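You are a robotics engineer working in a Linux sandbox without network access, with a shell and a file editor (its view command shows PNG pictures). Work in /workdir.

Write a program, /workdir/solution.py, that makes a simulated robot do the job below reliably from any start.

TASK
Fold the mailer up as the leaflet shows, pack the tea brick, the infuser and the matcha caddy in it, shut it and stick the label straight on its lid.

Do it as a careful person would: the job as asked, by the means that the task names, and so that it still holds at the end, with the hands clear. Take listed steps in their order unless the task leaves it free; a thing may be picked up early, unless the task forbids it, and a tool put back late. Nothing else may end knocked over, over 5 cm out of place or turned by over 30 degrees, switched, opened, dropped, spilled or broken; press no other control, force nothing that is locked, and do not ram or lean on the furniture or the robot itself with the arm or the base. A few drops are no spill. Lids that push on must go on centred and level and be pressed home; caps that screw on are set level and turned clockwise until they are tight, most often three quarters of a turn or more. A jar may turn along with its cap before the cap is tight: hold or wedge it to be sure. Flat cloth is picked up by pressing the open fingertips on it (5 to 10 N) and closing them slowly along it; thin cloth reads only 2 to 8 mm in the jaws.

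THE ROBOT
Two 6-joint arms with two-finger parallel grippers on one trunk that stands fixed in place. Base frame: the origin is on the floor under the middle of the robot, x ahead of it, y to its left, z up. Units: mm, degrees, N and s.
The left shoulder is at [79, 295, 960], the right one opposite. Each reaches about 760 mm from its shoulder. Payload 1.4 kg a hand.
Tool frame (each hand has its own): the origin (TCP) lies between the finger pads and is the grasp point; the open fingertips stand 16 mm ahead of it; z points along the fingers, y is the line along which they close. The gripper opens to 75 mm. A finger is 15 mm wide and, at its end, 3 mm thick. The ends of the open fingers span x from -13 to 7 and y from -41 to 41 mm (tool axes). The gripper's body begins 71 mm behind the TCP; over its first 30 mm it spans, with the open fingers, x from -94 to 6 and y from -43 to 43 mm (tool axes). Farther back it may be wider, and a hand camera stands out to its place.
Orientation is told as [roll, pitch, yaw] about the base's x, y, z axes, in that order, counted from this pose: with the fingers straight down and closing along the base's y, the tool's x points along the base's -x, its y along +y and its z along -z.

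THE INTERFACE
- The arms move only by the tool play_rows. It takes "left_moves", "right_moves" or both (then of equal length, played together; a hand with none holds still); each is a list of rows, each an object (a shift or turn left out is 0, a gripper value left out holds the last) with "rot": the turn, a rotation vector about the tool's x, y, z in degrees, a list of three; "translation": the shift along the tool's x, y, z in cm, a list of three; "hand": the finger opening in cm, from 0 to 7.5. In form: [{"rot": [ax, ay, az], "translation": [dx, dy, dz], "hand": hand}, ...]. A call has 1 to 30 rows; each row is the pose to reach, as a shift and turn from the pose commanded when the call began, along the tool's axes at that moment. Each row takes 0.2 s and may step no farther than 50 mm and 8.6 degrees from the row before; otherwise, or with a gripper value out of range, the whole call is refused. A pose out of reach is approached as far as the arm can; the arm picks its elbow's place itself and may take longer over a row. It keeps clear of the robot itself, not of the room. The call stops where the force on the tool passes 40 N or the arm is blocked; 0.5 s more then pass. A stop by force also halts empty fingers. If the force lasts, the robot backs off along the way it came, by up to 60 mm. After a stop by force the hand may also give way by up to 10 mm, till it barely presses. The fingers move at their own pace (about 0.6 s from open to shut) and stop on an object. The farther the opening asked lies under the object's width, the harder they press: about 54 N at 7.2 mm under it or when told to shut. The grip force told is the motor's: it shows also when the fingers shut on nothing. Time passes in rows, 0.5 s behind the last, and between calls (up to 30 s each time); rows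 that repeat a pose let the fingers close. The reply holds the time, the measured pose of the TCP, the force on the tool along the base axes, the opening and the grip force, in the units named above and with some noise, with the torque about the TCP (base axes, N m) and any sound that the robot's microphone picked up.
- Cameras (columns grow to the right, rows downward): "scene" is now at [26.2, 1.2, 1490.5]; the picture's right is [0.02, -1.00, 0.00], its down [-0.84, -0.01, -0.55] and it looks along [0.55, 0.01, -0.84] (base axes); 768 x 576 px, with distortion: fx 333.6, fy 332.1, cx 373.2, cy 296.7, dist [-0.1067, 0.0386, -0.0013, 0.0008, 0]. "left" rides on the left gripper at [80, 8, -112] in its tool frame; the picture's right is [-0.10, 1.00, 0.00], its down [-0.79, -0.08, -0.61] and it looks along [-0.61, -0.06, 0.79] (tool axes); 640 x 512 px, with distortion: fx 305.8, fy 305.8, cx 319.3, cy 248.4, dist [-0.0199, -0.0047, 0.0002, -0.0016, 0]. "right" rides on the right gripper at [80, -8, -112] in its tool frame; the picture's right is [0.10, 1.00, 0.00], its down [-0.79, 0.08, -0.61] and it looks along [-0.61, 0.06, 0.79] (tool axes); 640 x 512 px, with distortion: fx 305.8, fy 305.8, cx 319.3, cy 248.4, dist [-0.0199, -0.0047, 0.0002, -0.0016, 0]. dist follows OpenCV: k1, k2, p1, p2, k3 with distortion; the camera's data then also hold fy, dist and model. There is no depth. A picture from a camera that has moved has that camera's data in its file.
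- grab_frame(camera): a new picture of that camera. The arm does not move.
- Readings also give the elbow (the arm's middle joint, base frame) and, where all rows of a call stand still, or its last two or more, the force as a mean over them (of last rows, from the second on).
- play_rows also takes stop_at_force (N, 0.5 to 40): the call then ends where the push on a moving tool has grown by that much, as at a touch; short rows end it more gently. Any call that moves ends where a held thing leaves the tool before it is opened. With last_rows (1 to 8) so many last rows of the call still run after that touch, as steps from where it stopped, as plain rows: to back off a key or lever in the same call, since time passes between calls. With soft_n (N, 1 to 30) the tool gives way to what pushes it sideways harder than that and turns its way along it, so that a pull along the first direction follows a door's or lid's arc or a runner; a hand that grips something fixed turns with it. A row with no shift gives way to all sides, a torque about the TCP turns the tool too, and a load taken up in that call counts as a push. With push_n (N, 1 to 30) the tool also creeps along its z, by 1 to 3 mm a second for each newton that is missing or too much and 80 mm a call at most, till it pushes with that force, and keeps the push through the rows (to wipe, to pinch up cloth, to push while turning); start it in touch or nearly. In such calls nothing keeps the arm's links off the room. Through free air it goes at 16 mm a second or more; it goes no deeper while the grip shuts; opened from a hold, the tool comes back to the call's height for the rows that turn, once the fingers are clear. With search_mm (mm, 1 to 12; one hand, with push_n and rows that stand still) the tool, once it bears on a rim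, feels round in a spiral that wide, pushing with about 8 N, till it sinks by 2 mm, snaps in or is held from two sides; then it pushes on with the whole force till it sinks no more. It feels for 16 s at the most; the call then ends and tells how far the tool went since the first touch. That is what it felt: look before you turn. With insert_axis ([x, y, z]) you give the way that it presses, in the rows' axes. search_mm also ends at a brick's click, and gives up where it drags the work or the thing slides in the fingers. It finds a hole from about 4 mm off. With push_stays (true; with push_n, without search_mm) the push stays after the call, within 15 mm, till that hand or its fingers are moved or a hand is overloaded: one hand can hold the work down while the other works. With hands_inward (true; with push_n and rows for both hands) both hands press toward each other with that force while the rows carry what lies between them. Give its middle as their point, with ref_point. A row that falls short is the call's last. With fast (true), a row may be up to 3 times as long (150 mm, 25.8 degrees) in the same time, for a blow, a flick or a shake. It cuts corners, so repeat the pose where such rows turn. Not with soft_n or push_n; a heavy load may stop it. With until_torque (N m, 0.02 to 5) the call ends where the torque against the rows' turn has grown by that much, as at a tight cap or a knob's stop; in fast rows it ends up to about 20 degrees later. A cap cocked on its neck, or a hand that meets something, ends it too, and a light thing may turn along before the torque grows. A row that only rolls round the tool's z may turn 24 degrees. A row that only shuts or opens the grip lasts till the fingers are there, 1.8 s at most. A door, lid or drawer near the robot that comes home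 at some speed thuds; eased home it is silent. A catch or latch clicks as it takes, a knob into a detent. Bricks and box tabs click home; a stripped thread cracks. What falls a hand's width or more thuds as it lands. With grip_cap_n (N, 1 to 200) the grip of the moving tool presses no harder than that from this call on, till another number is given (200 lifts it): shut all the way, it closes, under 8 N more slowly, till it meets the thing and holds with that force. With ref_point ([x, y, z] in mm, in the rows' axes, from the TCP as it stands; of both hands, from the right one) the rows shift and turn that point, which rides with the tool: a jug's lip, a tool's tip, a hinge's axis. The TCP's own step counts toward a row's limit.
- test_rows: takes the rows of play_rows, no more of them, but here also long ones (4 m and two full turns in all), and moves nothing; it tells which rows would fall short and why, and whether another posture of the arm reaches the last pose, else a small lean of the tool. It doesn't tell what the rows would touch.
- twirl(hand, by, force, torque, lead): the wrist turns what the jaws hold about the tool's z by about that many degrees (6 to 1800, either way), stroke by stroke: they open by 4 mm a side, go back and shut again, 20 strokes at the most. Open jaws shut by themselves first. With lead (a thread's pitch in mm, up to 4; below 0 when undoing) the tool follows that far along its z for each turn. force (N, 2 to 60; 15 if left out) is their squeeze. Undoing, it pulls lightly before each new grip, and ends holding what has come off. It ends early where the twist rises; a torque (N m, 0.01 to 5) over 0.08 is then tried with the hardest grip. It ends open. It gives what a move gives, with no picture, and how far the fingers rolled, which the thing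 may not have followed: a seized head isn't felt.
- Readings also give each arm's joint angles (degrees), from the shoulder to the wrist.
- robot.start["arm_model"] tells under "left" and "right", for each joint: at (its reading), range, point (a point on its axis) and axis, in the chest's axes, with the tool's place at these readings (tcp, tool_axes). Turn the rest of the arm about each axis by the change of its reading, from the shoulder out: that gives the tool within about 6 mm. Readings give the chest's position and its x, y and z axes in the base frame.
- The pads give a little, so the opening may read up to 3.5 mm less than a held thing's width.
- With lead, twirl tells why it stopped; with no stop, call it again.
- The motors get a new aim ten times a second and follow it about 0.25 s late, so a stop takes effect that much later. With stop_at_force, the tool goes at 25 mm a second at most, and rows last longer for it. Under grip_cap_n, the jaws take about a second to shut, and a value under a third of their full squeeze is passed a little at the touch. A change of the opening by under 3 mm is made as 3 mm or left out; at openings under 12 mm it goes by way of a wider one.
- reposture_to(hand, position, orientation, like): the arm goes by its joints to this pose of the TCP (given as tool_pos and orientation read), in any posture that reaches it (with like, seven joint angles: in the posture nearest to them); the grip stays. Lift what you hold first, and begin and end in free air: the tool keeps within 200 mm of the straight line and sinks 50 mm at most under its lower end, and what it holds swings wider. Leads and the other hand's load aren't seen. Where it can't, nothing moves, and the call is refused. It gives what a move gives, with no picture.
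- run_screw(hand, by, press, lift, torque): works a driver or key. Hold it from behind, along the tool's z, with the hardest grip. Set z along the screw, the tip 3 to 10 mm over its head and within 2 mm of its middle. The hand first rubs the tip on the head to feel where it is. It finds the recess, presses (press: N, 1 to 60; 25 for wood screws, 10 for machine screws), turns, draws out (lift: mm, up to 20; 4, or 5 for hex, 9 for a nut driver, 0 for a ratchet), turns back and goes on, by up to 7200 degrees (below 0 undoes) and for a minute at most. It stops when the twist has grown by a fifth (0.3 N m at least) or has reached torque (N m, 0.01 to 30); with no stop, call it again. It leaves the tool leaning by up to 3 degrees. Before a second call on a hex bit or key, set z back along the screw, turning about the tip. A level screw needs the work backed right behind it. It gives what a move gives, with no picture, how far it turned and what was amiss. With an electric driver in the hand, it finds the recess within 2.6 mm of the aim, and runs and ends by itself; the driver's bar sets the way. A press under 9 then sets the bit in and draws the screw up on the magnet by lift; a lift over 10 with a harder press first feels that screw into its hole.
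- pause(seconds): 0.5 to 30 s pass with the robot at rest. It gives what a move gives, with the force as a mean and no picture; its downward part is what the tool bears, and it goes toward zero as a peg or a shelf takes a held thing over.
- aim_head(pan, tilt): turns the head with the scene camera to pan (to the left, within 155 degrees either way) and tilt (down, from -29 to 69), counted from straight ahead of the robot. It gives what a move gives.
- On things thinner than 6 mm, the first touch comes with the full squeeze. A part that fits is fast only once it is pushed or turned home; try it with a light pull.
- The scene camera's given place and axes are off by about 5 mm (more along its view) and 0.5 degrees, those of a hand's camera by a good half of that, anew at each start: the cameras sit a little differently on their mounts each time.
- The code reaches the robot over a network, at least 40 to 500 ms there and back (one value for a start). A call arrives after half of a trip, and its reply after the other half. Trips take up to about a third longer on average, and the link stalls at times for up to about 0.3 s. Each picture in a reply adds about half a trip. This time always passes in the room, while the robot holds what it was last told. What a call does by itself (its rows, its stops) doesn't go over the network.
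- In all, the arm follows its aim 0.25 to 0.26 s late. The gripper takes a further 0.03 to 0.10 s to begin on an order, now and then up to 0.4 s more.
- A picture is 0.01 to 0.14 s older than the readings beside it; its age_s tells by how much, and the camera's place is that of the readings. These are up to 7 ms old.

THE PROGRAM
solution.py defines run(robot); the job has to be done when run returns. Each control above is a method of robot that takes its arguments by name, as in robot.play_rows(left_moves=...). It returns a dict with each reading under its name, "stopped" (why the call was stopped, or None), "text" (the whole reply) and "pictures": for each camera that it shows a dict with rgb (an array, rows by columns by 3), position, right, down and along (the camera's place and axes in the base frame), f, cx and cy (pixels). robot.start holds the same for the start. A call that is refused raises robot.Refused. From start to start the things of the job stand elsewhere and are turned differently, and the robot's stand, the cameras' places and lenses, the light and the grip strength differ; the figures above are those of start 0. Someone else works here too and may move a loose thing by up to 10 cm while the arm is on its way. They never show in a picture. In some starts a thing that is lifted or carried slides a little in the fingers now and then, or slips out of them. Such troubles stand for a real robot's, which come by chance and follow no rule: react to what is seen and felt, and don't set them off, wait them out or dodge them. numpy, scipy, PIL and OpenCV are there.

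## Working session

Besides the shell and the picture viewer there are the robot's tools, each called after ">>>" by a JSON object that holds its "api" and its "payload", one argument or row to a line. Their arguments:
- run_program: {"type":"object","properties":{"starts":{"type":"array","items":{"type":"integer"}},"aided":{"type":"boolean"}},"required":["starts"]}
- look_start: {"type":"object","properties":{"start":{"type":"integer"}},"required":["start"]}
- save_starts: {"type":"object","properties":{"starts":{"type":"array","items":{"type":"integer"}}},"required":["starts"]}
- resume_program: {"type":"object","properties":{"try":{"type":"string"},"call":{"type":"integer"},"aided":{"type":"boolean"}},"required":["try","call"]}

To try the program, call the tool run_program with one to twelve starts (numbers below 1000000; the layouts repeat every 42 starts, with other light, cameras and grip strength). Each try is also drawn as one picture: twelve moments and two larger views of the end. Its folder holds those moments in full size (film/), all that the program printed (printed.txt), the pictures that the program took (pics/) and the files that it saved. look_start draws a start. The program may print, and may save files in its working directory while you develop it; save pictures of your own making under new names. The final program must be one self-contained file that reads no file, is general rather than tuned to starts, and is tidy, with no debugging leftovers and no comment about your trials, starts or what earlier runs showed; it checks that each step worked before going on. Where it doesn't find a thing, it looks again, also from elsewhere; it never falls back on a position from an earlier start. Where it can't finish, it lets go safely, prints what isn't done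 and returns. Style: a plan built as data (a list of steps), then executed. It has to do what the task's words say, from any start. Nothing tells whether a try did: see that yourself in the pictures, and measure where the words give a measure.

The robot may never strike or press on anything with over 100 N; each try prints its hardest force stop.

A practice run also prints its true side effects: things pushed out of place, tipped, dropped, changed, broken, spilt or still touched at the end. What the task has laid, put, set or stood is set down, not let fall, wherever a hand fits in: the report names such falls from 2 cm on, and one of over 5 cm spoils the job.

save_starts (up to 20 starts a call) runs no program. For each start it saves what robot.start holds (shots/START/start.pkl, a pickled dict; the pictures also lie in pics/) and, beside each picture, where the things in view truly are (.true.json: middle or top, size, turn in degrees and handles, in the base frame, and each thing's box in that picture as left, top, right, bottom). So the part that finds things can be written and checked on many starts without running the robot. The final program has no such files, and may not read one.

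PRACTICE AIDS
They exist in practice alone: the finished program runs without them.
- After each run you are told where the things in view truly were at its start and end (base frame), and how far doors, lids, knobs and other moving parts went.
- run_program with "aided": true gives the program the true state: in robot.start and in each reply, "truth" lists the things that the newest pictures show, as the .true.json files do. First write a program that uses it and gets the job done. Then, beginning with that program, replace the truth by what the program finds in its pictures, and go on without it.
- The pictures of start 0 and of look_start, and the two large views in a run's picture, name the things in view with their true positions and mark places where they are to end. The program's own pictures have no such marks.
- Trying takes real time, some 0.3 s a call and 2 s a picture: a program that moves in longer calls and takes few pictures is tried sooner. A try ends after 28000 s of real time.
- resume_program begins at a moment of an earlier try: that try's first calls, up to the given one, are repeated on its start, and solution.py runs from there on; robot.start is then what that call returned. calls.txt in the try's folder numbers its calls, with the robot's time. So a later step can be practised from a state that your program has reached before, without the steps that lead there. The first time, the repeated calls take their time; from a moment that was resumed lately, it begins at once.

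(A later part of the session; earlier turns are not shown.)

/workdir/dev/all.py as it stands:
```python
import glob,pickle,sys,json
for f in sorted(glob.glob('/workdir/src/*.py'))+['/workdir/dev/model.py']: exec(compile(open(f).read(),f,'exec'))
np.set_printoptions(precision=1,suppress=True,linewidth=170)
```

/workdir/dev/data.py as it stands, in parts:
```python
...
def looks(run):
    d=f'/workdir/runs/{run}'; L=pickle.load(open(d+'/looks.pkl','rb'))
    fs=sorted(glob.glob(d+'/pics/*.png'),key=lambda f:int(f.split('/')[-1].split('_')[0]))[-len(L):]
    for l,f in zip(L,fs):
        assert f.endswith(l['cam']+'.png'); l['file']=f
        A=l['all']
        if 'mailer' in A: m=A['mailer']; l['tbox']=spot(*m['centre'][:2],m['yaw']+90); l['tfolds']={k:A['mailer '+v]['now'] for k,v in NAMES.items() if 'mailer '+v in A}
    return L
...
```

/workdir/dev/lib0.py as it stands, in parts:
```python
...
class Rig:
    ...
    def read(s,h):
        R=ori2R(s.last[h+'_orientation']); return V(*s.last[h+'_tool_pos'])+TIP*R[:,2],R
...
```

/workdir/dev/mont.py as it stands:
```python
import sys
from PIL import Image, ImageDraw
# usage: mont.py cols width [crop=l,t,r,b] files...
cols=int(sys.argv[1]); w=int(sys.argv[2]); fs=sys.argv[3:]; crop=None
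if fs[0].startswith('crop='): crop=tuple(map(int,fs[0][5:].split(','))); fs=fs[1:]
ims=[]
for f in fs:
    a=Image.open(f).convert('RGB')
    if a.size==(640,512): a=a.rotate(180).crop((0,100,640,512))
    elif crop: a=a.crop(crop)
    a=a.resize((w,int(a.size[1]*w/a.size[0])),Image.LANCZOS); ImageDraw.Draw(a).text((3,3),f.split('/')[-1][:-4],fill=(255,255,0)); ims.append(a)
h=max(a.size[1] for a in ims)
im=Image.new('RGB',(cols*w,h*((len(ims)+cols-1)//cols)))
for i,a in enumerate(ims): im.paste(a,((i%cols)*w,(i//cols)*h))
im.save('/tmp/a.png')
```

>>> {"api": "run_program", "payload": {
  "starts": [1,2,4,6,7,8,11,12,13,15],
  "aided": true
}}

```text
start 1: the program ran to its end; ended at 680 s after 356 calls; force stops 0; side effects: none; picture: runs/099_start1/film.png
truly, at the start (base frame, mm): mailer middle [392.0, -33.0, 741.0], turned -89.0 degrees; tea brick middle [466.0, 345.0, 755.0], turned -75.0 degrees; mailer inside top [396.0, -33.0, 743.0], turned -89.0 degrees; infuser middle [546.0, 365.0, 757.0], turned -79.0 degrees; matcha caddy middle [386.0, 338.0, 757.0], turned -79.0 degrees; label middle [458.0, -340.0, 815.0], turned -92.0 degrees; label feeder middle [498.0, -341.0, 777.0], turned -92.0 degrees; mailer right inner wall middle [396.0, -215.0, 741.0], turned to 0.0 degrees (shut 90.0, open 0.0); mailer right wall top middle [395.0, -185.0, 741.0], turned to 0.0 degrees (shut 90.0, open 0.0); order tray middle [470.0, 349.0, 744.0], turned -79.0 degrees; mailer right front ear middle [313.0, -149.0, 741.0], turned to -0.0 degrees (shut 90.0, open 0.0); mailer right outer wall middle [395.0, -154.0, 741.0], turned to -0.0 degrees (shut 90.0, open 0.0); mailer right back ear middle [476.0, -146.0, 741.0], turned to 0.0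 degrees (shut 90.0, open 0.0); mailer front wall middle [309.0, -35.0, 741.0], turned to 0.0 degrees (shut 90.0, open 0.0)
truly, at the end (base frame, mm): mailer middle [457.0, 87.0, 741.0], turned -118.0 degrees; tea brick middle [431.0, 43.0, 752.0], turned -31.0 degrees; infuser middle [435.0, 94.0, 754.0], turned 156.0 degrees; matcha caddy middle [492.0, 118.0, 754.0], turned -135.0 degrees; label middle [458.0, -340.0, 815.0], turned -92.0 degrees; mailer right lid wing middle [420.0, 15.0, 819.0], turned to 94.7 degrees (shut 90.0, open 0.0); mailer right wall top middle [415.0, 7.0, 797.0], turned to 80.1 degrees (shut 90.0, open 0.0); order tray middle [470.0, 349.0, 744.0], turned -79.0 degrees; mailer right outer wall middle [413.0, 4.0, 769.0], turned to 89.6 degrees (shut 90.0, open 0.0); mailer right inner wall middle [417.0, 10.0, 771.0], turned to 99.0 degrees (shut 90.0, open 0.0); mailer left lid wing middle [495.0, 157.0, 819.0], turned to 94.4 degrees (shut 90.0, open 0.0); mailer left wall top middle [499.0, 166.0, 797.0], turned to 80.2 degrees (shut 90.0, open 0.0); mailer tuck flap middle [415.0, 108.0, 863.0], turned to 59.7 degrees (shut 90.0, open 0.0); mailer left outer wall middle [501.0, 169.0, 769.0], turned to 89.6 degrees (shut 90.0, open 0.0); mailer left inner wall middle [497.0, 163.0, 771.0], turned to 99.0 degrees (shut 90.0, open 0.0); mailer front wall middle [408.0, 112.0, 769.0], turned to 90.7 degrees (shut 90.0, open 0.0)
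truly, parts that move: mailer right inner wall turns from 90 (shut) to 0 (open) degrees: 0 at the start, 0 to 107.1 on the way, 99 at the end; mailer right wall top turns from 90 (shut) to 0 (open) degrees: 0 at the start, 0 to 98.6 on the way, 80.1 at the end; mailer right front ear turns from 90 (shut) to 0 (open) degrees: -0 at the start, -3.2 to 154.9 on the way, 89.5 at the end; mailer right outer wall turns from 90 (shut) to 0 (open) degrees: -0 at the start, -0.1 to 90.4 on the way, 89.6 at the end; mailer right back ear turns from 90 (shut) to 0 (open) degrees: 0 at the start, -69.8 to 158 on the way, 89.5 at the end; mailer front wall turns from 90 (shut) to 0 (open) degrees: 0 at the start, 0 to 136.3 on the way, 90.7 at the end; mailer left inner wall turns from 90 (shut) to 0 (open) degrees: 0 at the start, 0 to 107 on the way, 99 at the end; mailer left wall top turns from 90 (shut) to 0 (open) degrees: 0 at the start, 0 to 98.2 on the way, 80.2 at the end

start 2: the program ran to its end; ended at 717 s after 397 calls; force stops 0; side effects: to label is still touched; picture: runs/099_start2/film.png
truly, at the start (base frame, mm): mailer middle [456.0, -72.0, 741.0], turned -107.0 degrees; tea brick middle [497.0, 306.0, 755.0], turned 109.0 degrees; mailer inside top [460.0, -73.0, 743.0], turned -107.0 degrees; infuser middle [418.0, 281.0, 757.0], turned 105.0 degrees; matcha caddy middle [577.0, 319.0, 757.0], turned 105.0 degrees; label middle [522.0, -370.0, 815.0], turned -98.0 degrees; mailer right inner wall middle [401.0, -246.0, 741.0], turned to 0.0 degrees (shut 90.0, open 0.0); mailer right wall top middle [410.0, -217.0, 741.0], turned to 0.0 degrees (shut 90.0, open 0.0); label feeder middle [562.0, -375.0, 777.0], turned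 -98.0 degrees; mailer right outer wall middle [420.0, -188.0, 741.0], turned to -0.0 degrees (shut 90.0, open 0.0); mailer right front ear middle [344.0, -157.0, 741.0], turned to -0.0 degrees (shut 90.0, open 0.0); order tray middle [494.0, 301.0, 744.0], turned 105.0 degrees; mailer right back ear middle [499.0, -206.0, 741.0], turned to 0.0 degrees (shut 90.0, open 0.0); mailer right lid wing middle [583.0, -219.0, 741.0], turned to 0.0 degrees (shut 90.0, open 0.0)
truly, at the end (base frame, mm): mailer middle [405.0, 28.0, 741.0], turned -92.0 degrees; label middle [376.0, -154.0, 838.0], turned -109.0 degrees; mailer right wall top middle [402.0, -62.0, 797.0], turned to 80.5 degrees (shut 90.0, open 0.0); mailer left wall top middle [407.0, 118.0, 797.0], turned to 80.4 degrees (shut 90.0, open 0.0); mailer left outer wall middle [407.0, 122.0, 769.0], turned to 89.6 degrees (shut 90.0, open 0.0); mailer right outer wall middle [402.0, -65.0, 769.0], turned to 89.6 degrees (shut 90.0, open 0.0); mailer right inner wall middle [402.0, -58.0, 771.0], turned to 98.6 degrees (shut 90.0, open 0.0); mailer left inner wall middle [407.0, 115.0, 771.0], turned to 98.7 degrees (shut 90.0, open 0.0); order tray middle [494.0, 301.0, 744.0], turned 105.0 degrees; mailer lid middle [405.0, 28.0, 794.0], turned to 91.5 degrees (shut 90.0, open 0.0); mailer back wall middle [460.0, 27.0, 769.0], turned to 91.0 degrees (shut 90.0, open 0.0); mailer front wall middle [349.0, 30.0, 769.0], turned to 89.5 degrees (shut 90.0, open 0.0); label feeder middle [562.0, -375.0, 777.0], turned -98.0 degrees
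truly, parts that move: mailer right inner wall turns from 90 (shut) to 0 (open) degrees: 0 at the start, 0 to 104.9 on the way, 98.6 at the end; mailer right wall top turns from 90 (shut) to 0 (open) degrees: 0 at the start, 0 to 98.3 on the way, 80.5 at the end; mailer right outer wall turns from 90 (shut) to 0 (open) degrees: -0 at the start, -0.1 to 90.4 on the way, 89.6 at the end; mailer right front ear turns from 90 (shut) to 0 (open) degrees: -0 at the start, -9.9 to 154.4 on the way, 89.5 at the end; mailer right back ear turns from 90 (shut) to 0 (open) degrees: 0 at the start, -69.3 to 159.3 on the way, 89.5 at the end; mailer right lid wing turns from 90 (shut) to 0 (open) degrees: 0 at the start, 0 to 161.3 on the way, 94.3 at the end; mailer left front ear turns from 90 (shut) to 0 (open) degrees: 0 at the start, -9.9 to 153.3 on the way, 89.5 at the end; mailer left outer wall turns from 90 (shut) to 0 (open) degrees: 0 at the start, 0 to 90.3 on the way, 89.6 at the end

start 4: the program ran to its end; ended at 746 s after 371 calls; force stops 0; side effects: none; picture: runs/099_start4/film.png
truly, at the start (base frame, mm): mailer middle [442.0, -27.0, 741.0], turned -95.0 degrees; tea brick middle [533.0, 321.0, 755.0], turned -93.0 degrees; mailer inside top [446.0, -27.0, 743.0], turned -95.0 degrees; infuser middle [616.0, 316.0, 757.0], turned -97.0 degrees; matcha caddy middle [454.0, 339.0, 757.0], turned -97.0 degrees; label middle [450.0, -351.0, 815.0], turned -58.0 degrees; label feeder middle [484.0, -329.0, 777.0], turned -58.0 degrees; mailer right inner wall middle [427.0, -209.0, 741.0], turned to 0.0 degrees (shut 90.0, open 0.0); mailer right wall top middle [429.0, -178.0, 741.0], turned to 0.0 degrees (shut 90.0, open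 0.0); mailer right front ear middle [351.0, -134.0, 741.0], turned to -0.0 degrees (shut 90.0, open 0.0); mailer right outer wall middle [432.0, -148.0, 741.0], turned to -0.0 degrees (shut 90.0, open 0.0); order tray middle [538.0, 325.0, 744.0], turned -97.0 degrees; mailer right back ear middle [514.0, -148.0, 741.0], turned to 0.0 degrees (shut 90.0, open 0.0)
truly, at the end (base frame, mm): mailer middle [446.0, 74.0, 741.0], turned -115.0 degrees; tea brick middle [419.0, 32.0, 752.0], turned 155.0 degrees; infuser middle [423.0, 80.0, 754.0], turned 152.0 degrees; matcha caddy middle [480.0, 110.0, 754.0], turned 92.0 degrees; label middle [450.0, -351.0, 815.0], turned -58.0 degrees; mailer right lid wing middle [412.0, 1.0, 818.0], turned to 94.3 degrees (shut 90.0, open 0.0); mailer right wall top middle [408.0, -7.0, 797.0], turned to 80.0 degrees (shut 90.0, open 0.0); mailer right outer wall middle [406.0, -10.0, 769.0], turned to 89.6 degrees (shut 90.0, open 0.0); mailer right inner wall middle [409.0, -4.0, 771.0], turned to 99.2 degrees (shut 90.0, open 0.0); mailer left lid wing middle [481.0, 147.0, 818.0], turned to 94.6 degrees (shut 90.0, open 0.0); mailer left wall top middle [485.0, 156.0, 797.0], turned to 79.9 degrees (shut 90.0, open 0.0); mailer left outer wall middle [486.0, 159.0, 769.0], turned to 89.6 degrees (shut 90.0, open 0.0); mailer tuck flap middle [403.0, 95.0, 860.0], turned to 59.9 degrees (shut 90.0, open 0.0); mailer left inner wall middle [483.0, 152.0, 771.0], turned to 99.2 degrees (shut 90.0, open 0.0); order tray middle [538.0, 325.0, 744.0], turned -97.0 degrees; mailer front wall middle [396.0, 98.0, 769.0], turned to 90.7 degrees (shut 90.0, open 0.0)
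truly, parts that move: mailer right inner wall turns from 90 (shut) to 0 (open) degrees: 0 at the start, 0 to 111.2 on the way, 99.2 at the end; mailer right wall top turns from 90 (shut) to 0 (open) degrees: 0 at the start, 0 to 98.3 on the way, 80 at the end; mailer right front ear turns from 90 (shut) to 0 (open) degrees: -0 at the start, -4 to 154 on the way, 89.5 at the end; mailer right outer wall turns from 90 (shut) to 0 (open) degrees: -0 at the start, -0.1 to 90.4 on the way, 89.6 at the end; mailer right back ear turns from 90 (shut) to 0 (open) degrees: 0 at the start, -72.7 to 158.4 on the way, 89.5 at the end; mailer left inner wall turns from 90 (shut) to 0 (open) degrees: 0 at the start, 0 to 111.3 on the way, 99.2 at the end; mailer left front ear turns from 90 (shut) to 0 (open) degrees: -0 at the start, -4 to 153.5 on the way, 89.5 at the end; mailer left wall top turns from 90 (shut) to 0 (open) degrees: 0 at the start, 0 to 98.1 on the way, 79.9 at the end

start 6: the program ran to its end; ended at 517 s after 276 calls; force stops 0; side effects: none; picture: runs/099_start6/film.png
truly, at the start (base frame, mm): mailer middle [332.0, 151.0, 741.0], turned -96.0 degrees; tea brick middle [434.0, 441.0, 755.0], turned -90.0 degrees; mailer inside top [336.0, 151.0, 743.0], turned -96.0 degrees; infuser middle [517.0, 439.0, 757.0], turned -94.0 degrees; matcha caddy middle [355.0, 456.0, 757.0], turned -94.0 degrees; label middle [355.0, -217.0, 815.0], turned -95.0 degrees; mailer right front ear middle [239.0, 46.0, 741.0], turned to -0.0 degrees (shut 90.0, open 0.0); mailer right outer wall middle [319.0, 31.0, 741.0], turned to -0.0 degrees (shut 90.0, open 0.0); mailer right wall top middle [316.0, 0.0, 741.0], turned to 0.0 degrees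 (shut 90.0, open 0.0); mailer right inner wall middle [313.0, -30.0, 741.0], turned to 0.0 degrees (shut 90.0, open 0.0); mailer front wall middle [249.0, 160.0, 741.0], turned to 0.0 degrees (shut 90.0, open 0.0); mailer right back ear middle [401.0, 29.0, 741.0], turned to 0.0 degrees (shut 90.0, open 0.0); mailer left inner wall middle [350.0, 332.0, 741.0], turned to 0.0 degrees (shut 90.0, open 0.0); mailer left wall top middle [347.0, 302.0, 741.0], turned to 0.0 degrees (shut 90.0, open 0.0); mailer left outer wall middle [344.0, 271.0, 741.0], turned to -0.0 degrees (shut 90.0, open 0.0); mailer left front ear middle [262.0, 273.0, 741.0], turned to -0.0 degrees (shut 90.0, open 0.0)
truly, at the end (base frame, mm): mailer middle [394.0, 40.0, 741.0], turned -90.0 degrees; tea brick middle [395.0, -6.0, 752.0], turned 180.0 degrees; mailer inside top [398.0, 40.0, 743.0], turned -90.0 degrees; infuser middle [515.0, 442.0, 757.0], turned -94.0 degrees; matcha caddy middle [355.0, 456.0, 757.0], turned -94.0 degrees; label middle [355.0, -217.0, 815.0], turned -95.0 degrees; label feeder middle [395.0, -220.0, 777.0], turned -95.0 degrees; mailer right lid wing middle [463.0, -62.0, 850.0], turned to 0.1 degrees (shut 90.0, open 0.0); mailer left lid wing middle [461.0, 142.0, 850.0], turned to 6.1 degrees (shut 90.0, open 0.0); mailer right wall top middle [394.0, -50.0, 797.0], turned to 81.6 degrees (shut 90.0, open 0.0); mailer left wall top middle [394.0, 131.0, 797.0], turned to 80.0 degrees (shut 90.0, open 0.0); mailer right outer wall middle [394.0, -53.0, 769.0], turned to 89.5 degrees (shut 90.0, open 0.0); mailer left outer wall middle [394.0, 134.0, 769.0], turned to 89.6 degrees (shut 90.0, open 0.0); mailer right inner wall middle [394.0, -46.0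, 770.0], turned to 97.6 degrees (shut 90.0, open 0.0); mailer right back ear middle [425.0, -50.0, 768.0], turned to 89.5 degrees (shut 90.0, open 0.0); mailer right front ear middle [362.0, -50.0, 768.0], turned to 89.5 degrees (shut 90.0, open 0.0)
truly, parts that move: mailer right front ear turns from 90 (shut) to 0 (open) degrees: -0 at the start, -6.3 to 155 on the way, 89.5 at the end; mailer right outer wall turns from 90 (shut) to 0 (open) degrees: -0 at the start, -0.1 to 90.4 on the way, 89.5 at the end; mailer right wall top turns from 90 (shut) to 0 (open) degrees: 0 at the start, 0 to 98.2 on the way, 81.6 at the end; mailer right inner wall turns from 90 (shut) to 0 (open) degrees: 0 at the start, 0 to 112.2 on the way, 97.6 at the end; mailer front wall turns from 90 (shut) to 0 (open) degrees: 0 at the start, 0 to 138.2 on the way, 89.7 at the end; mailer right back ear turns from 90 (shut) to 0 (open) degrees: 0 at the start, -71.6 to 155.3 on the way, 89.5 at the end; mailer left inner wall turns from 90 (shut) to 0 (open) degrees: 0 at the start, 0 to 111.6 on the way, 99.1 at the end; mailer left wall top turns from 90 (shut) to 0 (open) degrees: 0 at the start, 0 to 98 on the way, 80 at the end

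start 7: the program ran to its end; ended at 535 s after 267 calls; force stops 3, the hardest at 40 N; side effects: none; picture: runs/099_start7/film.png
truly, at the start (base frame, mm): mailer middle [458.0, 55.0, 741.0], turned -111.0 degrees; tea brick middle [517.0, 420.0, 755.0], turned -91.0 degrees; mailer inside top [462.0, 53.0, 743.0], turned -111.0 degrees; infuser middle [600.0, 416.0, 757.0], turned -95.0 degrees; matcha caddy middle [439.0, 436.0, 757.0], turned -95.0 degrees; label middle [519.0, -245.0, 815.0], turned -115.0 degrees; mailer right front ear middle [341.0, -22.0, 741.0], turned to -0.0 degrees (shut 90.0, open 0.0); mailer right wall top middle [403.0, -87.0, 741.0], turned to 0.0 degrees (shut 90.0, open 0.0); mailer right inner wall middle [392.0, -115.0, 741.0], turned to 0.0 degrees (shut 90.0, open 0.0); mailer left front ear middle [423.0, 191.0, 741.0], turned to -0.0 degrees (shut 90.0, open 0.0); mailer right outer wall middle [414.0, -58.0, 741.0], turned to -0.0 degrees (shut 90.0, open 0.0); mailer front wall middle [381.0, 85.0, 741.0], turned to 0.0 degrees (shut 90.0, open 0.0); order tray middle [523.0, 423.0, 744.0], turned -95.0 degrees; mailer left inner wall middle [523.0, 225.0, 741.0], turned to 0.0 degrees (shut 90.0, open 0.0); mailer left wall top middle [512.0, 197.0, 741.0], turned to 0.0 degrees (shut 90.0, open 0.0); mailer right back ear middle [493.0, -81.0, 741.0], turned to 0.0 degrees (shut 90.0, open 0.0)
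truly, at the end (base frame, mm): mailer middle [397.0, 172.0, 741.0], turned -92.0 degrees; tea brick middle [517.0, 420.0, 755.0], turned -91.0 degrees; mailer inside top [401.0, 172.0, 743.0], turned -92.0 degrees; infuser middle [600.0, 416.0, 757.0], turned -95.0 degrees; matcha caddy middle [439.0, 436.0, 757.0], turned -95.0 degrees; label middle [519.0, -245.0, 815.0], turned -115.0 degrees; mailer left lid wing middle [455.0, 272.0, 852.0], turned to 6.2 degrees (shut 90.0, open 0.0); mailer left wall top middle [400.0, 263.0, 797.0], turned to 80.1 degrees (shut 90.0, open 0.0); mailer right inner wall middle [392.0, 62.0, 812.0], turned to 39.7 degrees (shut 90.0, open 0.0); mailer right wall top middle [391.0, 45.0, 788.0], turned to 38.8 degrees (shut 90.0, open 0.0); mailer right lid wing middle [449.0, 68.0, 851.0], turned to 0.1 degrees (shut 90.0, open 0.0); mailer left outer wall middle [400.0, 266.0, 769.0], turned to 89.6 degrees (shut 90.0, open 0.0); mailer left inner wall middle [400.0, 259.0, 771.0], turned to 99.0 degrees (shut 90.0, open 0.0); mailer right outer wall middle [392.0, 62.0, 763.0], turned to 51.5 degrees (shut 90.0, open 0.0); mailer right back ear middle [424.0, 81.0, 768.0], turned to 88.3 degrees (shut 90.0, open 0.0); mailer right front ear middle [362.0, 83.0, 767.0], turned to 88.7 degrees (shut 90.0, open 0.0)
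truly, parts that move: mailer right front ear turns from 90 (shut) to 0 (open) degrees: -0 at the start, -7.7 to 154.4 on the way, 88.7 at the end; mailer right wall top turns from 90 (shut) to 0 (open) degrees: 0 at the start, 0 to 98.4 on the way, 38.8 at the end; mailer right inner wall turns from 90 (shut) to 0 (open) degrees: 0 at the start, 0 to 86.4 on the way, 39.7 at the end; mailer left front ear turns from 90 (shut) to 0 (open) degrees: -0 at the start, -7.7 to 154.3 on the way, 89.5 at the end; mailer right outer wall turns from 90 (shut) to 0 (open) degrees: -0 at the start, -0.1 to 90.5 on the way, 51.5 at the end; mailer front wall turns from 90 (shut) to 0 (open) degrees: 0 at the start, 0 to 138.7 on the way, 90.6 at the end; mailer left inner wall turns from 90 (shut) to 0 (open) degrees: 0 at the start, 0 to 106.3 on the way, 99 at the end; mailer left wall top turns from 90 (shut) to 0 (open) degrees: 0 at the start, 0 to 98.1 on the way, 80.1 at the end

start 8: the program ran to its end; ended at 265 s after 159 calls; force stops 0; side effects: none; picture: runs/099_start8/film.png
truly, at the start (base frame, mm): mailer middle [405.0, 65.0, 741.0], turned -75.0 degrees; tea brick middle [510.0, 440.0, 755.0], turned 99.0 degrees; mailer inside top [409.0, 66.0, 743.0], turned -75.0 degrees; infuser middle [427.0, 429.0, 757.0], turned 95.0 degrees; matcha caddy middle [590.0, 438.0, 757.0], turned 95.0 degrees; label middle [457.0, -222.0, 815.0], turned -74.0 degrees; mailer left inner wall middle [357.0, 241.0, 741.0], turned to 0.0 degrees (shut 90.0, open 0.0); order tray middle [505.0, 436.0, 744.0], turned 95.0 degrees; mailer left wall top middle [365.0, 212.0, 741.0], turned to 0.0 degrees (shut 90.0, open 0.0); mailer left outer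 wall middle [373.0, 182.0, 741.0], turned to -0.0 degrees (shut 90.0, open 0.0); label feeder middle [496.0, -211.0, 777.0], turned -74.0 degrees; mailer left back ear middle [454.0, 197.0, 741.0], turned to 0.0 degrees (shut 90.0, open 0.0); mailer left front ear middle [296.0, 154.0, 741.0], turned to -0.0 degrees (shut 90.0, open 0.0); mailer left lid wing middle [538.0, 207.0, 741.0], turned to 0.0 degrees (shut 90.0, open 0.0); mailer right inner wall middle [453.0, -110.0, 741.0], turned to 0.0 degrees (shut 90.0, open 0.0); mailer right front ear middle [357.0, -66.0, 741.0], turned to -0.0 degrees (shut 90.0, open 0.0)
truly, at the end (base frame, mm): mailer middle [426.0, 111.0, 741.0], turned -74.0 degrees; tea brick middle [510.0, 440.0, 755.0], turned 99.0 degrees; mailer inside top [429.0, 112.0, 743.0], turned -74.0 degrees; infuser middle [427.0, 429.0, 757.0], turned 95.0 degrees; label middle [457.0, -222.0, 815.0], turned -74.0 degrees; mailer left inner wall middle [377.0, 287.0, 742.0], turned to 0.0 degrees (shut 90.0, open 0.0); mailer right front ear middle [383.0, -19.0, 758.0], turned to 1.0 degrees (shut 90.0, open 0.0); mailer left wall top middle [385.0, 257.0, 742.0], turned to 0.1 degrees (shut 90.0, open 0.0); mailer left back ear middle [468.0, 242.0, 758.0], turned to 0.0 degrees (shut 90.0, open 0.0); mailer left outer wall middle [393.0, 228.0, 742.0], turned to 0.1 degrees (shut 90.0, open 0.0); mailer right inner wall middle [474.0, -64.0, 742.0], turned to 0.1 degrees (shut 90.0, open 0.0); mailer left lid wing middle [534.0, 247.0, 812.0], turned to 8.9 degrees (shut 90.0, open 0.0); mailer right wall top middle [466.0, -35.0, 742.0], turned to 0.1 degrees (shut 90.0, open 0.0); label feeder middle [496.0, -211.0, 777.0], turned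 -74.0 degrees; mailer right outer wall middle [458.0, -5.0, 742.0], turned to 0.3 degrees (shut 90.0, open 0.0); mailer left front ear middle [322.0, 201.0, 758.0], turned to 0.0 degrees (shut 90.0, open 0.0)
truly, parts that move: mailer left inner wall turns from 90 (shut) to 0 (open) degrees: 0 at the start, 0 to 0 on the way, 0 at the end; mailer left wall top turns from 90 (shut) to 0 (open) degrees: 0 at the start, 0 to 0.1 on the way, 0.1 at the end; mailer left outer wall turns from 90 (shut) to 0 (open) degrees: -0 at the start, -0 to 0.9 on the way, 0.1 at the end; mailer left back ear turns from 90 (shut) to 0 (open) degrees: 0 at the start, 0 to 0.1 on the way, 0 at the end; mailer left front ear turns from 90 (shut) to 0 (open) degrees: -0 at the start, -0 to -0 on the way, 0 at the end; mailer left lid wing turns from 90 (shut) to 0 (open) degrees: 0 at the start, -0.2 to 25.1 on the way, 8.9 at the end; mailer right inner wall turns from 90 (shut) to 0 (open) degrees: 0 at the start, 0 to 0.1 on the way, 0.1 at the end; mailer right front ear turns from 90 (shut) to 0 (open) degrees: -0 at the start, -0 to 1 on the way, 1 at the end

start 11: the program ran to its end; ended at 711 s after 362 calls; force stops 0; side effects: none; picture: runs/099_start11/film.png
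truly, at the start (base frame, mm): mailer middle [457.0, 84.0, 741.0], turned -101.0 degrees; tea brick middle [494.0, 425.0, 755.0], turned 72.0 degrees; mailer inside top [461.0, 83.0, 743.0], turned -101.0 degrees; infuser middle [415.0, 452.0, 757.0], turned 68.0 degrees; matcha caddy middle [565.0, 387.0, 757.0], turned 68.0 degrees; label middle [473.0, -270.0, 815.0], turned -89.0 degrees; mailer right front ear middle [356.0, -13.0, 741.0], turned to -0.0 degrees (shut 90.0, open 0.0); mailer front wall middle [376.0, 99.0, 741.0], turned to 0.0 degrees (shut 90.0, open 0.0); mailer right wall top middle [429.0, -65.0, 741.0], turned to 0.0 degrees (shut 90.0, open 0.0); mailer right outer wall middle [435.0, -35.0, 741.0], turned to -0.0 degrees (shut 90.0, open 0.0); mailer right inner wall middle [423.0, -95.0, 741.0], turned to 0.0 degrees (shut 90.0, open 0.0); mailer right back ear middle [516.0, -44.0, 741.0], turned to 0.0 degrees (shut 90.0, open 0.0); mailer left front ear middle [399.0, 211.0, 741.0], turned to -0.0 degrees (shut 90.0, open 0.0); mailer back wall middle [539.0, 68.0, 741.0], turned to -0.0 degrees (shut 90.0, open 0.0); mailer left outer wall middle [480.0, 203.0, 741.0], turned to -0.0 degrees (shut 90.0, open 0.0); order tray middle [488.0, 423.0, 744.0], turned 68.0 degrees
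truly, at the end (base frame, mm): mailer middle [458.0, 76.0, 741.0], turned -118.0 degrees; tea brick middle [434.0, 35.0, 752.0], turned -28.0 degrees; infuser middle [434.0, 87.0, 754.0], turned -127.0 degrees; matcha caddy middle [487.0, 109.0, 754.0], turned -55.0 degrees; label middle [473.0, -270.0, 815.0], turned -89.0 degrees; mailer right lid wing middle [421.0, 5.0, 819.0], turned to 94.2 degrees (shut 90.0, open 0.0); mailer right wall top middle [415.0, -3.0, 797.0], turned to 79.8 degrees (shut 90.0, open 0.0); mailer right outer wall middle [414.0, -6.0, 769.0], turned to 89.6 degrees (shut 90.0, open 0.0); mailer right inner wall middle [417.0, 0.0, 771.0], turned to 99.3 degrees (shut 90.0, open 0.0); mailer left lid wing middle [496.0, 147.0, 819.0], turned to 94.7 degrees (shut 90.0, open 0.0); mailer left wall top middle [500.0, 156.0, 797.0], turned to 79.5 degrees (shut 90.0, open 0.0); mailer tuck flap middle [416.0, 98.0, 863.0], turned to 59.3 degrees (shut 90.0, open 0.0); mailer left outer wall middle [501.0, 159.0, 769.0], turned to 89.6 degrees (shut 90.0, open 0.0); mailer left inner wall middle [498.0, 153.0, 771.0], turned to 99.6 degrees (shut 90.0, open 0.0); label feeder middle [513.0, -269.0, 777.0], turned -89.0 degrees; order tray middle [488.0, 423.0, 744.0], turned 68.0 degrees
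truly, parts that move: mailer right front ear turns from 90 (shut) to 0 (open) degrees: -0 at the start, -6.5 to 153.8 on the way, 89.5 at the end; mailer front wall turns from 90 (shut) to 0 (open) degrees: 0 at the start, 0 to 138.2 on the way, 90.7 at the end; mailer right wall top turns from 90 (shut) to 0 (open) degrees: 0 at the start, 0 to 98.4 on the way, 79.8 at the end; mailer right outer wall turns from 90 (shut) to 0 (open) degrees: -0 at the start, -0.1 to 90.4 on the way, 89.6 at the end; mailer right inner wall turns from 90 (shut) to 0 (open) degrees: 0 at the start, 0 to 111.7 on the way, 99.3 at the end; mailer right back ear turns from 90 (shut) to 0 (open) degrees: 0 at the start, -73 to 156.4 on the way, 89.5 at the end; mailer left front ear turns from 90 (shut) to 0 (open) degrees: -0 at the start, -6.5 to 154.3 on the way, 89.5 at the end; mailer back wall turns from 90 (shut) to 0 (open) degrees: -0 at the start, -0.8 to 160.7 on the way, 90.5 at the end

start 12: the program ran to its end; ended at 717 s after 372 calls; force stops 1, the hardest at 40 N; side effects: none; picture: runs/099_start12/film.png
truly, at the start (base frame, mm): mailer middle [367.0, 49.0, 741.0], turned -62.0 degrees; tea brick middle [468.0, 413.0, 755.0], turned 77.0 degrees; mailer inside top [371.0, 51.0, 743.0], turned -62.0 degrees; infuser middle [388.0, 434.0, 757.0], turned 73.0 degrees; matcha caddy middle [542.0, 381.0, 757.0], turned 73.0 degrees; label middle [388.0, -300.0, 815.0], turned -86.0 degrees; mailer front wall middle [294.0, 10.0, 741.0], turned to 0.0 degrees (shut 90.0, open 0.0); mailer left front ear middle [241.0, 111.0, 741.0], turned to -0.0 degrees (shut 90.0, open 0.0); mailer right front ear middle [348.0, -91.0, 741.0],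 turned to -0.0 degrees (shut 90.0, open 0.0); mailer left outer wall middle [310.0, 156.0, 741.0], turned to -0.0 degrees (shut 90.0, open 0.0); mailer right outer wall middle [424.0, -58.0, 741.0], turned to -0.0 degrees (shut 90.0, open 0.0); mailer left wall top middle [296.0, 183.0, 741.0], turned to 0.0 degrees (shut 90.0, open 0.0); mailer right wall top middle [438.0, -86.0, 741.0], turned to 0.0 degrees (shut 90.0, open 0.0); mailer back wall middle [441.0, 88.0, 741.0], turned to -0.0 degrees (shut 90.0, open 0.0); mailer left inner wall middle [282.0, 210.0, 741.0], turned to 0.0 degrees (shut 90.0, open 0.0); mailer right inner wall middle [452.0, -112.0, 741.0], turned to 0.0 degrees (shut 90.0, open 0.0)
truly, at the end (base frame, mm): mailer middle [397.0, 22.0, 741.0], turned -90.0 degrees; label middle [401.0, -2.0, 796.0], turned -91.0 degrees; mailer left wall top middle [398.0, 112.0, 797.0], turned to 79.8 degrees (shut 90.0, open 0.0); mailer right wall top middle [396.0, -69.0, 797.0], turned to 81.1 degrees (shut 90.0, open 0.0); label feeder middle [428.0, -297.0, 777.0], turned -86.0 degrees; mailer left outer wall middle [398.0, 115.0, 769.0], turned to 89.6 degrees (shut 90.0, open 0.0); mailer left inner wall middle [398.0, 108.0, 771.0], turned to 99.4 degrees (shut 90.0, open 0.0); mailer right outer wall middle [396.0, -72.0, 769.0], turned to 89.6 degrees (shut 90.0, open 0.0); mailer right inner wall middle [396.0, -65.0, 771.0], turned to 98.1 degrees (shut 90.0, open 0.0); mailer lid middle [398.0, 22.0, 794.0], turned to 91.4 degrees (shut 90.0, open 0.0); mailer tuck flap middle [344.0, 22.0, 768.0], turned to 88.1 degrees (shut 90.0, open 0.0); mailer front wall middle [341.0, 22.0, 769.0], turned to 89.3 degrees (shut 90.0, open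 0.0); order tray middle [462.0, 411.0, 744.0], turned 73.0 degrees; mailer back wall middle [452.0, 21.0, 769.0], turned to 91.1 degrees (shut 90.0, open 0.0); mailer leaflet middle [770.0, 97.0, 873.0], turned -95.0 degrees
truly, parts that move: mailer front wall turns from 90 (shut) to 0 (open) degrees: 0 at the start, 0 to 137.3 on the way, 89.3 at the end; mailer left front ear turns from 90 (shut) to 0 (open) degrees: -0 at the start, -4.6 to 153.5 on the way, 89.5 at the end; mailer right front ear turns from 90 (shut) to 0 (open) degrees: -0 at the start, -4.6 to 153.8 on the way, 89.5 at the end; mailer left outer wall turns from 90 (shut) to 0 (open) degrees: -0 at the start, -0 to 90.3 on the way, 89.6 at the end; mailer right outer wall turns from 90 (shut) to 0 (open) degrees: -0 at the start, -0.3 to 90.4 on the way, 89.6 at the end; mailer left wall top turns from 90 (shut) to 0 (open) degrees: 0 at the start, 0 to 98.2 on the way, 79.8 at the end; mailer right wall top turns from 90 (shut) to 0 (open) degrees: 0 at the start, 0 to 98.3 on the way, 81.1 at the end; mailer back wall turns from 90 (shut) to 0 (open) degrees: -0 at the start, -0.8 to 161.1 on the way, 91.1 at the end

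start 13: the program ran to its end; ended at 752 s after 398 calls; force stops 0; side effects: to label is still touched; to label does not stay where it was left; picture: runs/099_start13/film.png
truly, at the start (base frame, mm): mailer middle [327.0, 62.0, 741.0], turned -103.0 degrees; tea brick middle [436.0, 382.0, 755.0], turned -100.0 degrees; mailer inside top [331.0, 61.0, 743.0], turned -103.0 degrees; infuser middle [518.0, 365.0, 757.0], turned -104.0 degrees; matcha caddy middle [361.0, 410.0, 757.0], turned -104.0 degrees; label middle [423.0, -315.0, 815.0], turned -72.0 degrees; mailer right outer wall middle [300.0, -56.0, 741.0], turned to -0.0 degrees (shut 90.0, open 0.0); mailer right front ear middle [222.0, -31.0, 741.0], turned to -0.0 degrees (shut 90.0, open 0.0); mailer right wall top middle [293.0, -86.0, 741.0], turned to 0.0 degrees (shut 90.0, open 0.0); mailer right inner wall middle [286.0, -116.0, 741.0], turned to 0.0 degrees (shut 90.0, open 0.0); mailer front wall middle [246.0, 80.0, 741.0], turned to 0.0 degrees (shut 90.0, open 0.0); mailer right back ear middle [381.0, -68.0, 741.0], turned to 0.0 degrees (shut 90.0, open 0.0); mailer back wall middle [408.0, 43.0, 741.0], turned to -0.0 degrees (shut 90.0, open 0.0); mailer right lid wing middle [465.0, -75.0, 741.0], turned to 0.0 degrees (shut 90.0, open 0.0); mailer left front ear middle [273.0, 192.0, 741.0], turned to -0.0 degrees (shut 90.0, open 0.0); mailer left outer wall middle [354.0, 180.0, 741.0], turned to -0.0 degrees (shut 90.0, open 0.0)
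truly, at the end (base frame, mm): mailer middle [393.0, 27.0, 741.0], turned -91.0 degrees; label middle [361.0, -162.0, 831.0], turned 170.0 degrees; mailer left wall top middle [395.0, 117.0, 797.0], turned to 80.6 degrees (shut 90.0, open 0.0); mailer right wall top middle [391.0, -63.0, 797.0], turned to 79.6 degrees (shut 90.0, open 0.0); mailer left outer wall middle [395.0, 120.0, 769.0], turned to 89.6 degrees (shut 90.0, open 0.0); mailer left inner wall middle [395.0, 113.0, 771.0], turned to 98.5 degrees (shut 90.0, open 0.0); mailer right outer wall middle [391.0, -67.0, 769.0], turned to 89.6 degrees (shut 90.0, open 0.0); mailer right inner wall middle [391.0, -60.0, 771.0], turned to 99.5 degrees (shut 90.0, open 0.0); label feeder middle [461.0, -302.0, 777.0], turned -72.0 degrees; order tray middle [442.0, 385.0, 744.0], turned -104.0 degrees; mailer lid middle [394.0, 27.0, 794.0], turned to 91.5 degrees (shut 90.0, open 0.0); mailer front wall middle [337.0, 28.0, 769.0], turned to 89.5 degrees (shut 90.0, open 0.0); mailer back wall middle [448.0, 26.0, 769.0], turned to 91.0 degrees (shut 90.0, open 0.0); mailer leaflet middle [787.0, 69.0, 873.0], turned -87.0 degrees
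truly, parts that move: mailer right outer wall turns from 90 (shut) to 0 (open) degrees: -0 at the start, -0.1 to 90.4 on the way, 89.6 at the end; mailer right front ear turns from 90 (shut) to 0 (open) degrees: -0 at the start, -5.3 to 153.7 on the way, 89.5 at the end; mailer right wall top turns from 90 (shut) to 0 (open) degrees: 0 at the start, 0 to 98.4 on the way, 79.6 at the end; mailer right inner wall turns from 90 (shut) to 0 (open) degrees: 0 at the start, 0 to 111.9 on the way, 99.5 at the end; mailer front wall turns from 90 (shut) to 0 (open) degrees: 0 at the start, 0 to 137.6 on the way, 89.5 at the end; mailer right back ear turns from 90 (shut) to 0 (open) degrees: 0 at the start, -74.1 to 156.9 on the way, 89.5 at the end; mailer back wall turns from 90 (shut) to 0 (open) degrees: -0 at the start, -0.7 to 161.1 on the way, 91 at the end; mailer right lid wing turns from 90 (shut) to 0 (open) degrees: 0 at the start, 0 to 161.7 on the way, 94.5 at the end

start 15: the program ran to its end; ended at 716 s after 346 calls; force stops 0; side effects: none; picture: runs/099_start15/film.png
truly, at the start (base frame, mm): mailer middle [384.0, 51.0, 741.0], turned -93.0 degrees; tea brick middle [495.0, 400.0, 755.0], turned -124.0 degrees; mailer inside top [388.0, 51.0, 743.0], turned -93.0 degrees; infuser middle [563.0, 353.0, 757.0], turned -128.0 degrees; matcha caddy middle [437.0, 456.0, 757.0], turned -128.0 degrees; label middle [409.0, -244.0, 815.0], turned -110.0 degrees; label feeder middle [446.0, -257.0, 777.0], turned -110.0 degrees; mailer right inner wall middle [375.0, -131.0, 741.0], turned to 0.0 degrees (shut 90.0, open 0.0); mailer right wall top middle [377.0, -101.0, 741.0], turned to 0.0 degrees (shut 90.0, open 0.0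); mailer right outer wall middle [378.0, -70.0, 741.0], turned to -0.0 degrees (shut 90.0, open 0.0); mailer right front ear middle [297.0, -59.0, 741.0], turned to -0.0 degrees (shut 90.0, open 0.0); mailer right back ear middle [460.0, -67.0, 741.0], turned to 0.0 degrees (shut 90.0, open 0.0); order tray middle [501.0, 401.0, 744.0], turned -128.0 degrees; mailer left inner wall middle [393.0, 233.0, 741.0], turned to 0.0 degrees (shut 90.0, open 0.0)
truly, at the end (base frame, mm): mailer middle [396.0, 23.0, 741.0], turned -91.0 degrees; label middle [400.0, 5.0, 796.0], turned -91.0 degrees; label feeder middle [446.0, -257.0, 777.0], turned -110.0 degrees; mailer left wall top middle [398.0, 113.0, 797.0], turned to 80.7 degrees (shut 90.0, open 0.0); mailer right wall top middle [394.0, -67.0, 797.0], turned to 80.0 degrees (shut 90.0, open 0.0); mailer left outer wall middle [398.0, 117.0, 769.0], turned to 89.6 degrees (shut 90.0, open 0.0); mailer left inner wall middle [398.0, 110.0, 771.0], turned to 98.4 degrees (shut 90.0, open 0.0); mailer right outer wall middle [394.0, -70.0, 769.0], turned to 89.6 degrees (shut 90.0, open 0.0); mailer right inner wall middle [394.0, -63.0, 771.0], turned to 99.2 degrees (shut 90.0, open 0.0); mailer lid middle [397.0, 23.0, 794.0], turned to 91.5 degrees (shut 90.0, open 0.0); mailer front wall middle [340.0, 24.0, 769.0], turned to 89.4 degrees (shut 90.0, open 0.0); mailer back wall middle [451.0, 22.0, 769.0], turned to 91.0 degrees (shut 90.0, open 0.0); order tray middle [501.0, 401.0, 744.0], turned -128.0 degrees
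truly, parts that move: mailer right inner wall turns from 90 (shut) to 0 (open) degrees: 0 at the start, 0 to 110.7 on the way, 99.2 at the end; mailer right wall top turns from 90 (shut) to 0 (open) degrees: 0 at the start, 0 to 98.3 on the way, 80 at the end; mailer right outer wall turns from 90 (shut) to 0 (open) degrees: -0 at the start, -0.1 to 90.4 on the way, 89.6 at the end; mailer right front ear turns from 90 (shut) to 0 (open) degrees: -0 at the start, -5.2 to 154.5 on the way, 89.5 at the end; mailer right back ear turns from 90 (shut) to 0 (open) degrees: 0 at the start, -72.5 to 157.6 on the way, 89.5 at the end; mailer left inner wall turns from 90 (shut) to 0 (open) degrees: 0 at the start, 0 to 108.8 on the way, 98.4 at the end; mailer left wall top turns from 90 (shut) to 0 (open) degrees: 0 at the start, 0 to 98.1 on the way, 80.7 at the end; mailer left front ear turns from 90 (shut) to 0 (open) degrees: -0 at the start, -5.2 to 154.5 on the way, 89.5 at the end
```

```bash
cd /workdir; dev/s | cut -c1-400; grep -H "seek label" runs/099*/log.txt | cut -c6-
```

```text
== runs/099_start1
[0]survey [5]bring_in_reach [15]calibrate [33]calibrate [51]prise_front [62]lift_lid [74]crease_front [96]crease_back [114]fold_side [142]fold_side [170]lean_lid_back [181]pack [197]pack [213]pack [229]fold_wing [248]fold_wing [267]fold_tuck [281]wings_in [290]tuck_in [312]tuck_in [334]tuck_in 
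STOP 356 given up

== runs/099_start11
[0]survey [5]bring_in_reach [15]calibrate [33]calibrate [51]prise_front [62]lift_lid [74]crease_front [102]crease_back [120]fold_side [148]fold_side [176]lean_lid_back [187]pack [203]pack [219]pack [235]fold_wing [254]fold_wing [273]fold_tuck [287]wings_in [296]tuck_in [318]tuck_in [340]tuck_in 
STOP 362 given up

== runs/099_start12
[0]survey [5]bring_in_reach [10]calibrate [28]calibrate [46]prise_front [57]lift_lid [69]crease_front [101]crease_back [119]fold_side [147]fold_side 
  ! stopped in row 8 (left hand): the force on the tool passed its limit at 40 N (the readings are from after 
[179]fold_side [201]lean_lid_back [212]pack [228]pack [244]pack [260]fold_wing [279]fold_wing [298]fold_tuck [312]wings_in [321]tuck_in [343]press_lid [350]stick_label [372]END 
== runs/099_start13
[0]survey [5]bring_in_reach [15]calibrate [33]calibrate [51]prise_front [62]lift_lid [74]crease_front [104]crease_back [127]fold_side [155]fold_side [183]lean_lid_back [194]pack [210]pack [226]pack [242]fold_wing [261]fold_wing [280]fold_tuck [294]wings_in [303]tuck_in [325]press_lid [332]stick_label 
  ! the label is not in the fingers
[354]stick_label 
  ! a pose is out of reach
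[378]stick_label 
  ! a pose is out of reach

STOP 398 given up

== runs/099_start15
[0]survey [5]bring_in_reach [15]calibrate [33]calibrate [51]prise_front [62]lift_lid [79]crease_front [101]crease_back [119]fold_side [147]fold_side [175]lean_lid_back [186]pack [202]pack [218]pack [234]fold_wing [253]fold_wing [272]fold_tuck [286]wings_in [295]tuck_in [317]press_lid [324]stick_label [346]END 
== runs/099_start2
[0]survey [5]bring_in_reach [15]calibrate [33]calibrate [51]prise_front [62]lift_lid [79]crease_front [109]crease_back [126]fold_side [154]fold_side [182]lean_lid_back [193]pack [209]pack [225]pack [241]fold_wing [260]fold_wing [279]fold_tuck [293]wings_in [302]tuck_in [324]press_lid [331]stick_label 
  ! the label is not in the fingers
[353]stick_label 
  ! a pose is out of reach
[377]stick_label 
  ! a pose is out of reach

STOP 397 given up

== runs/099_start4
[0]survey [5]bring_in_reach [20]calibrate [38]calibrate [56]prise_front [67]lift_lid [84]crease_front [110]crease_back [128]fold_side [157]fold_side [185]lean_lid_back [196]pack [212]pack [228]pack [244]fold_wing [263]fold_wing [282]fold_tuck [296]wings_in [305]tuck_in [327]tuck_in [349]tuck_in 
STOP 371 given up

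== runs/099_start6
[0]survey [5]bring_in_reach [10]calibrate [28]calibrate [46]prise_front [57]lift_lid [69]crease_front [103]crease_back [121]fold_side [149]fold_side [177]lean_lid_back [188]pack [204]pack 
  ! the infuser does not go down to the floor
[228]pack 
  ! the infuser does not go down to the floor
[252]pack 
  ! the infuser does not go down to the floor

STOP 276 given up

== runs/099_start7
[0]survey [5]bring_in_reach [15]calibrate [33]calibrate [51]prise_front 
  ! stopped in row 4 (left hand): the force on the tool passed its limit at 40 N (the readings are from after 
[69]prise_front 
  ! stopped in row 2 (left hand): the force on the tool passed its limit at 40 N (the readings are from after 
[92]prise_front [103]lift_lid [115]crease_front [135]crease_back [152]fold_side [180]fold_side [210]fold_side 
  ! stopped in row 6 (right hand): the force on the tool passed its limit at 40 N (the readings are from after
[236]fold_side 
  ! stopped in row 3 (right hand): the held thing left the tool; the commanded pose is now the measured one

STOP 267 given up

== runs/099_start8
[0]survey [5]bring_in_reach [10]calibrate [28]calibrate [46]prise_front [57]lift_lid [69]crease_front 
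  ! stopped in row 1 (right hand): the arm was blocked (hand on something outside); the commanded pose is now 
[99]crease_front 
  ! stopped in row 2 (right hand): the arm was blocked (hand on something outside); the commanded pose is now 
[123]crease_front 
  ! stopped in row 1 (right hand): the arm was blocked (hand on something outside); the commanded pose is now 

STOP 159 given up

099_start12/log.txt:  352 seek label 0.92 d(-2,1,0) at(-12,-322,75,4,0)
099_start12/log.txt:  372 seek label 0.88 d(-1,-1,1) at(4,-24,56,-1,2)
099_start13/log.txt:  334 seek label 0.89 d(-4,2,0) at(36,-341,75,19,0)
099_start13/log.txt:  354 seek label 0.32 d(111,113,-4) at(-29,-204,89,-14,85)
099_start13/log.txt:  356 seek label 0.62 d(46,9,-2) at(20,-309,138,4,84)
099_start13/log.txt:  358 seek label 0.62 d(-125,27,-37) at(-139,-475,169,4,73)
099_start13/log.txt:  378 seek label 0.32 d(111,94,-8) at(-30,-184,94,-10,117)
099_start13/log.txt:  398 seek label 0.32 d(109,97,-9) at(-28,-186,93,-9,115)
099_start15/log.txt:  326 seek label 0.86 d(-1,1,0) at(16,-268,75,-19,0)
099_start15/log.txt:  346 seek label 0.87 d(-1,-1,1) at(4,-18,56,0,2)
099_start2/log.txt:  333 seek label 0.90 d(-4,-1,0) at(131,-394,75,-6,0)
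099_start2/log.txt:  353 seek label 0.31 d(95,85,-89) at(-13,-177,100,-19,82)
099_start2/log.txt:  355 seek label 0.23 d(-53,43,-74) at(146,-370,145,26,70)
099_start2/log.txt:  357 seek label 0.63 d(-186,28,-69) at(-107,-481,169,38,87)
099_start2/log.txt:  377 seek label 0.31 d(102,90,-90) at(-19,-182,99,-18,86)
099_start2/log.txt:  397 seek label 0.31 d(106,91,-90) at(-24,-182,98,-18,91)
```

```bash
cd /workdir; for s in 1 11 15; do echo == $s; sed -n '/ tuck_in$/,$p' runs/099_start$s/log.txt | head -8 | cut -c1-190 | sed 's/ lw=.*box/ box/'; done; python3 - <<'E'
exec(open('/workdir/dev/data.py').read())
L=[l for l in looks('099_start1') if 292<=l['n']<=300]+[l for l in looks('099_start15') if 297<=l['n']<=305]
os.system('python3 dev/mont.py 5 300 crop=260,220,480,400 '+' '.join(l['file'] for l in L))
E
```

```text
== 1
[290] t=600 tuck_in
     292 tuck_in l(10,197,127)d(0,-2,1)F(3,1,0)g74.8 r(66,-10,20)d(1,-3,-3)F(2,-2,14)g60.7 l=43 t=60 box(6,9,0)
     294 tuck_in l(-39,-33,135)d(-2,-1,-1)F(-2,0,3)g34.9 r(66,-11,20)d(1,-3,-3)F(2,-1,13)g60.7 l=44 t=63 box(8,8,1)
     296 tuck_in l(-31,-30,99)d(-6,2,-5)F(-4,-2,4)g35.0 r(66,-11,20)d(1,-3,-3)F(4,0,13)g60.7 l=57 t=98 box(10,10,-1)
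     298 tuck_in l(-32,-28,88)d(-2,3,-1)F(-4,0,6)g35.0 r(66,-11,20)d(1,-3,-3)F(2,-1,13)g60.7 l=64 t=99 box(10,10,-1)
     300 tuck_in l(-32,-29,86)d(3,3,17)F(-10,5,17)g35.0 r(66,-11,20)d(2,-3,-3)F(3,-1,11)g60.7 l=64 t=101 box(10,10,-1)
     302 tuck_in l(-33,-30,86)d(2,1,17)F(-7,8,14)g35.2 r(66,-11,20)d(2,-3,-3)F(3,-1,13)g60.7 l=64 t=101 box(10,9,-1)
     304 tuck_in l(-37,-31,71)d(-2,0,2)F(-1,0,4)g48.5 r(66,-11,20)d(1,-3,-3)F(3,0,13)g60.5 l=72 t=87 box(10,9,-1)
== 11
[296] t=625 tuck_in
     298 tuck_in l(4,198,128)d(-1,0,1)F(4,0,-1)g74.9 r(67,-11,19)d(3,-3,-4)F(4,-1,15)g60.5 l=43 t=59 box(4,7,0)
     300 tuck_in l(-41,-32,136)d(-4,0,-2)F(-2,0,2)g34.9 r(67,-11,19)d(3,-3,-4)F(5,0,14)g60.5 l=44 t=62 box(4,7,0)
     302 tuck_in l(-31,-29,99)d(-6,2,-5)F(-4,0,4)g35.3 r(67,-11,19)d(3,-3,-4)F(4,0,13)g60.5 l=58 t=95 box(10,9,-1)
     304 tuck_in l(-31,-28,88)d(-2,3,0)F(-4,0,5)g35.3 r(67,-11,19)d(3,-3,-4)F(4,0,14)g60.5 l=64 t=97 box(10,9,-1)
     306 tuck_in l(-31,-29,87)d(4,3,18)F(-8,5,17)g35.3 r(68,-11,19)d(3,-3,-4)F(5,-1,13)g60.5 l=64 t=99 box(10,9,-1)
     308 tuck_in l(-32,-30,87)d(3,2,17)F(-7,5,15)g35.3 r(67,-11,19)d(3,-3,-4)F(4,-1,13)g60.5 l=64 t=99 box(10,9,-1)
     310 tuck_in l(-38,-30,69)d(-3,1,0)F(-1,-1,4)g48.2 r(67,-11,19)d(3,-3,-4)F(3,0,12)g60.5 l=74 t=83 box(10,9,-1)
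== 15
[295] t=630 tuck_in
     297 tuck_in l(2,200,126)d(0,0,0)F(3,-1,0)g75.0 r(65,-11,20)d(0,-4,-3)F(-1,-3,16)g60.7 l=43 t=60 box(-4,-1,0)
     299 tuck_in l(-40,-31,134)d(-2,0,-1)F(-2,1,3)g35.0 r(65,-11,20)d(0,-4,-3)F(0,0,15)g60.7 l=45 t=64 box(-2,-1,0)
     301 tuck_in l(-32,-29,95)d(-6,3,-9)F(-4,-1,4)g35.2 r(65,-11,20)d(0,-4,-3)F(0,0,15)g60.7 l=60 t=99 box(0,0,-1)
     303 tuck_in l(-31,-28,88)d(-1,4,-1)F(-5,2,8)g35.0 r(65,-11,20)d(0,-4,-3)F(1,-1,14)g60.7 l=64 t=101 box(0,0,-1)
     305 tuck_in l(-32,-28,70)d(3,4,0)F(-4,2,6)g35.2 r(65,-11,20)d(0,-4,-3)F(1,-1,16)g60.7 l=76 t=104 box(0,0,-1)
     307 tuck_in l(-33,-29,69)d(2,2,0)F(-1,0,4)g35.2 r(65,-11,20)d(0,-4,-3)F(0,-1,15)g60.7 l=76 t=104 box(0,0,-1)
     309 tuck_in l(-29,-31,73)d(6,1,3)F(-1,1,3)g48.1 r(65,-11,20)d(0,-4,-3)F(0,-1,16)g60.7 l=76 t=102 box(0,-2,-1)
```

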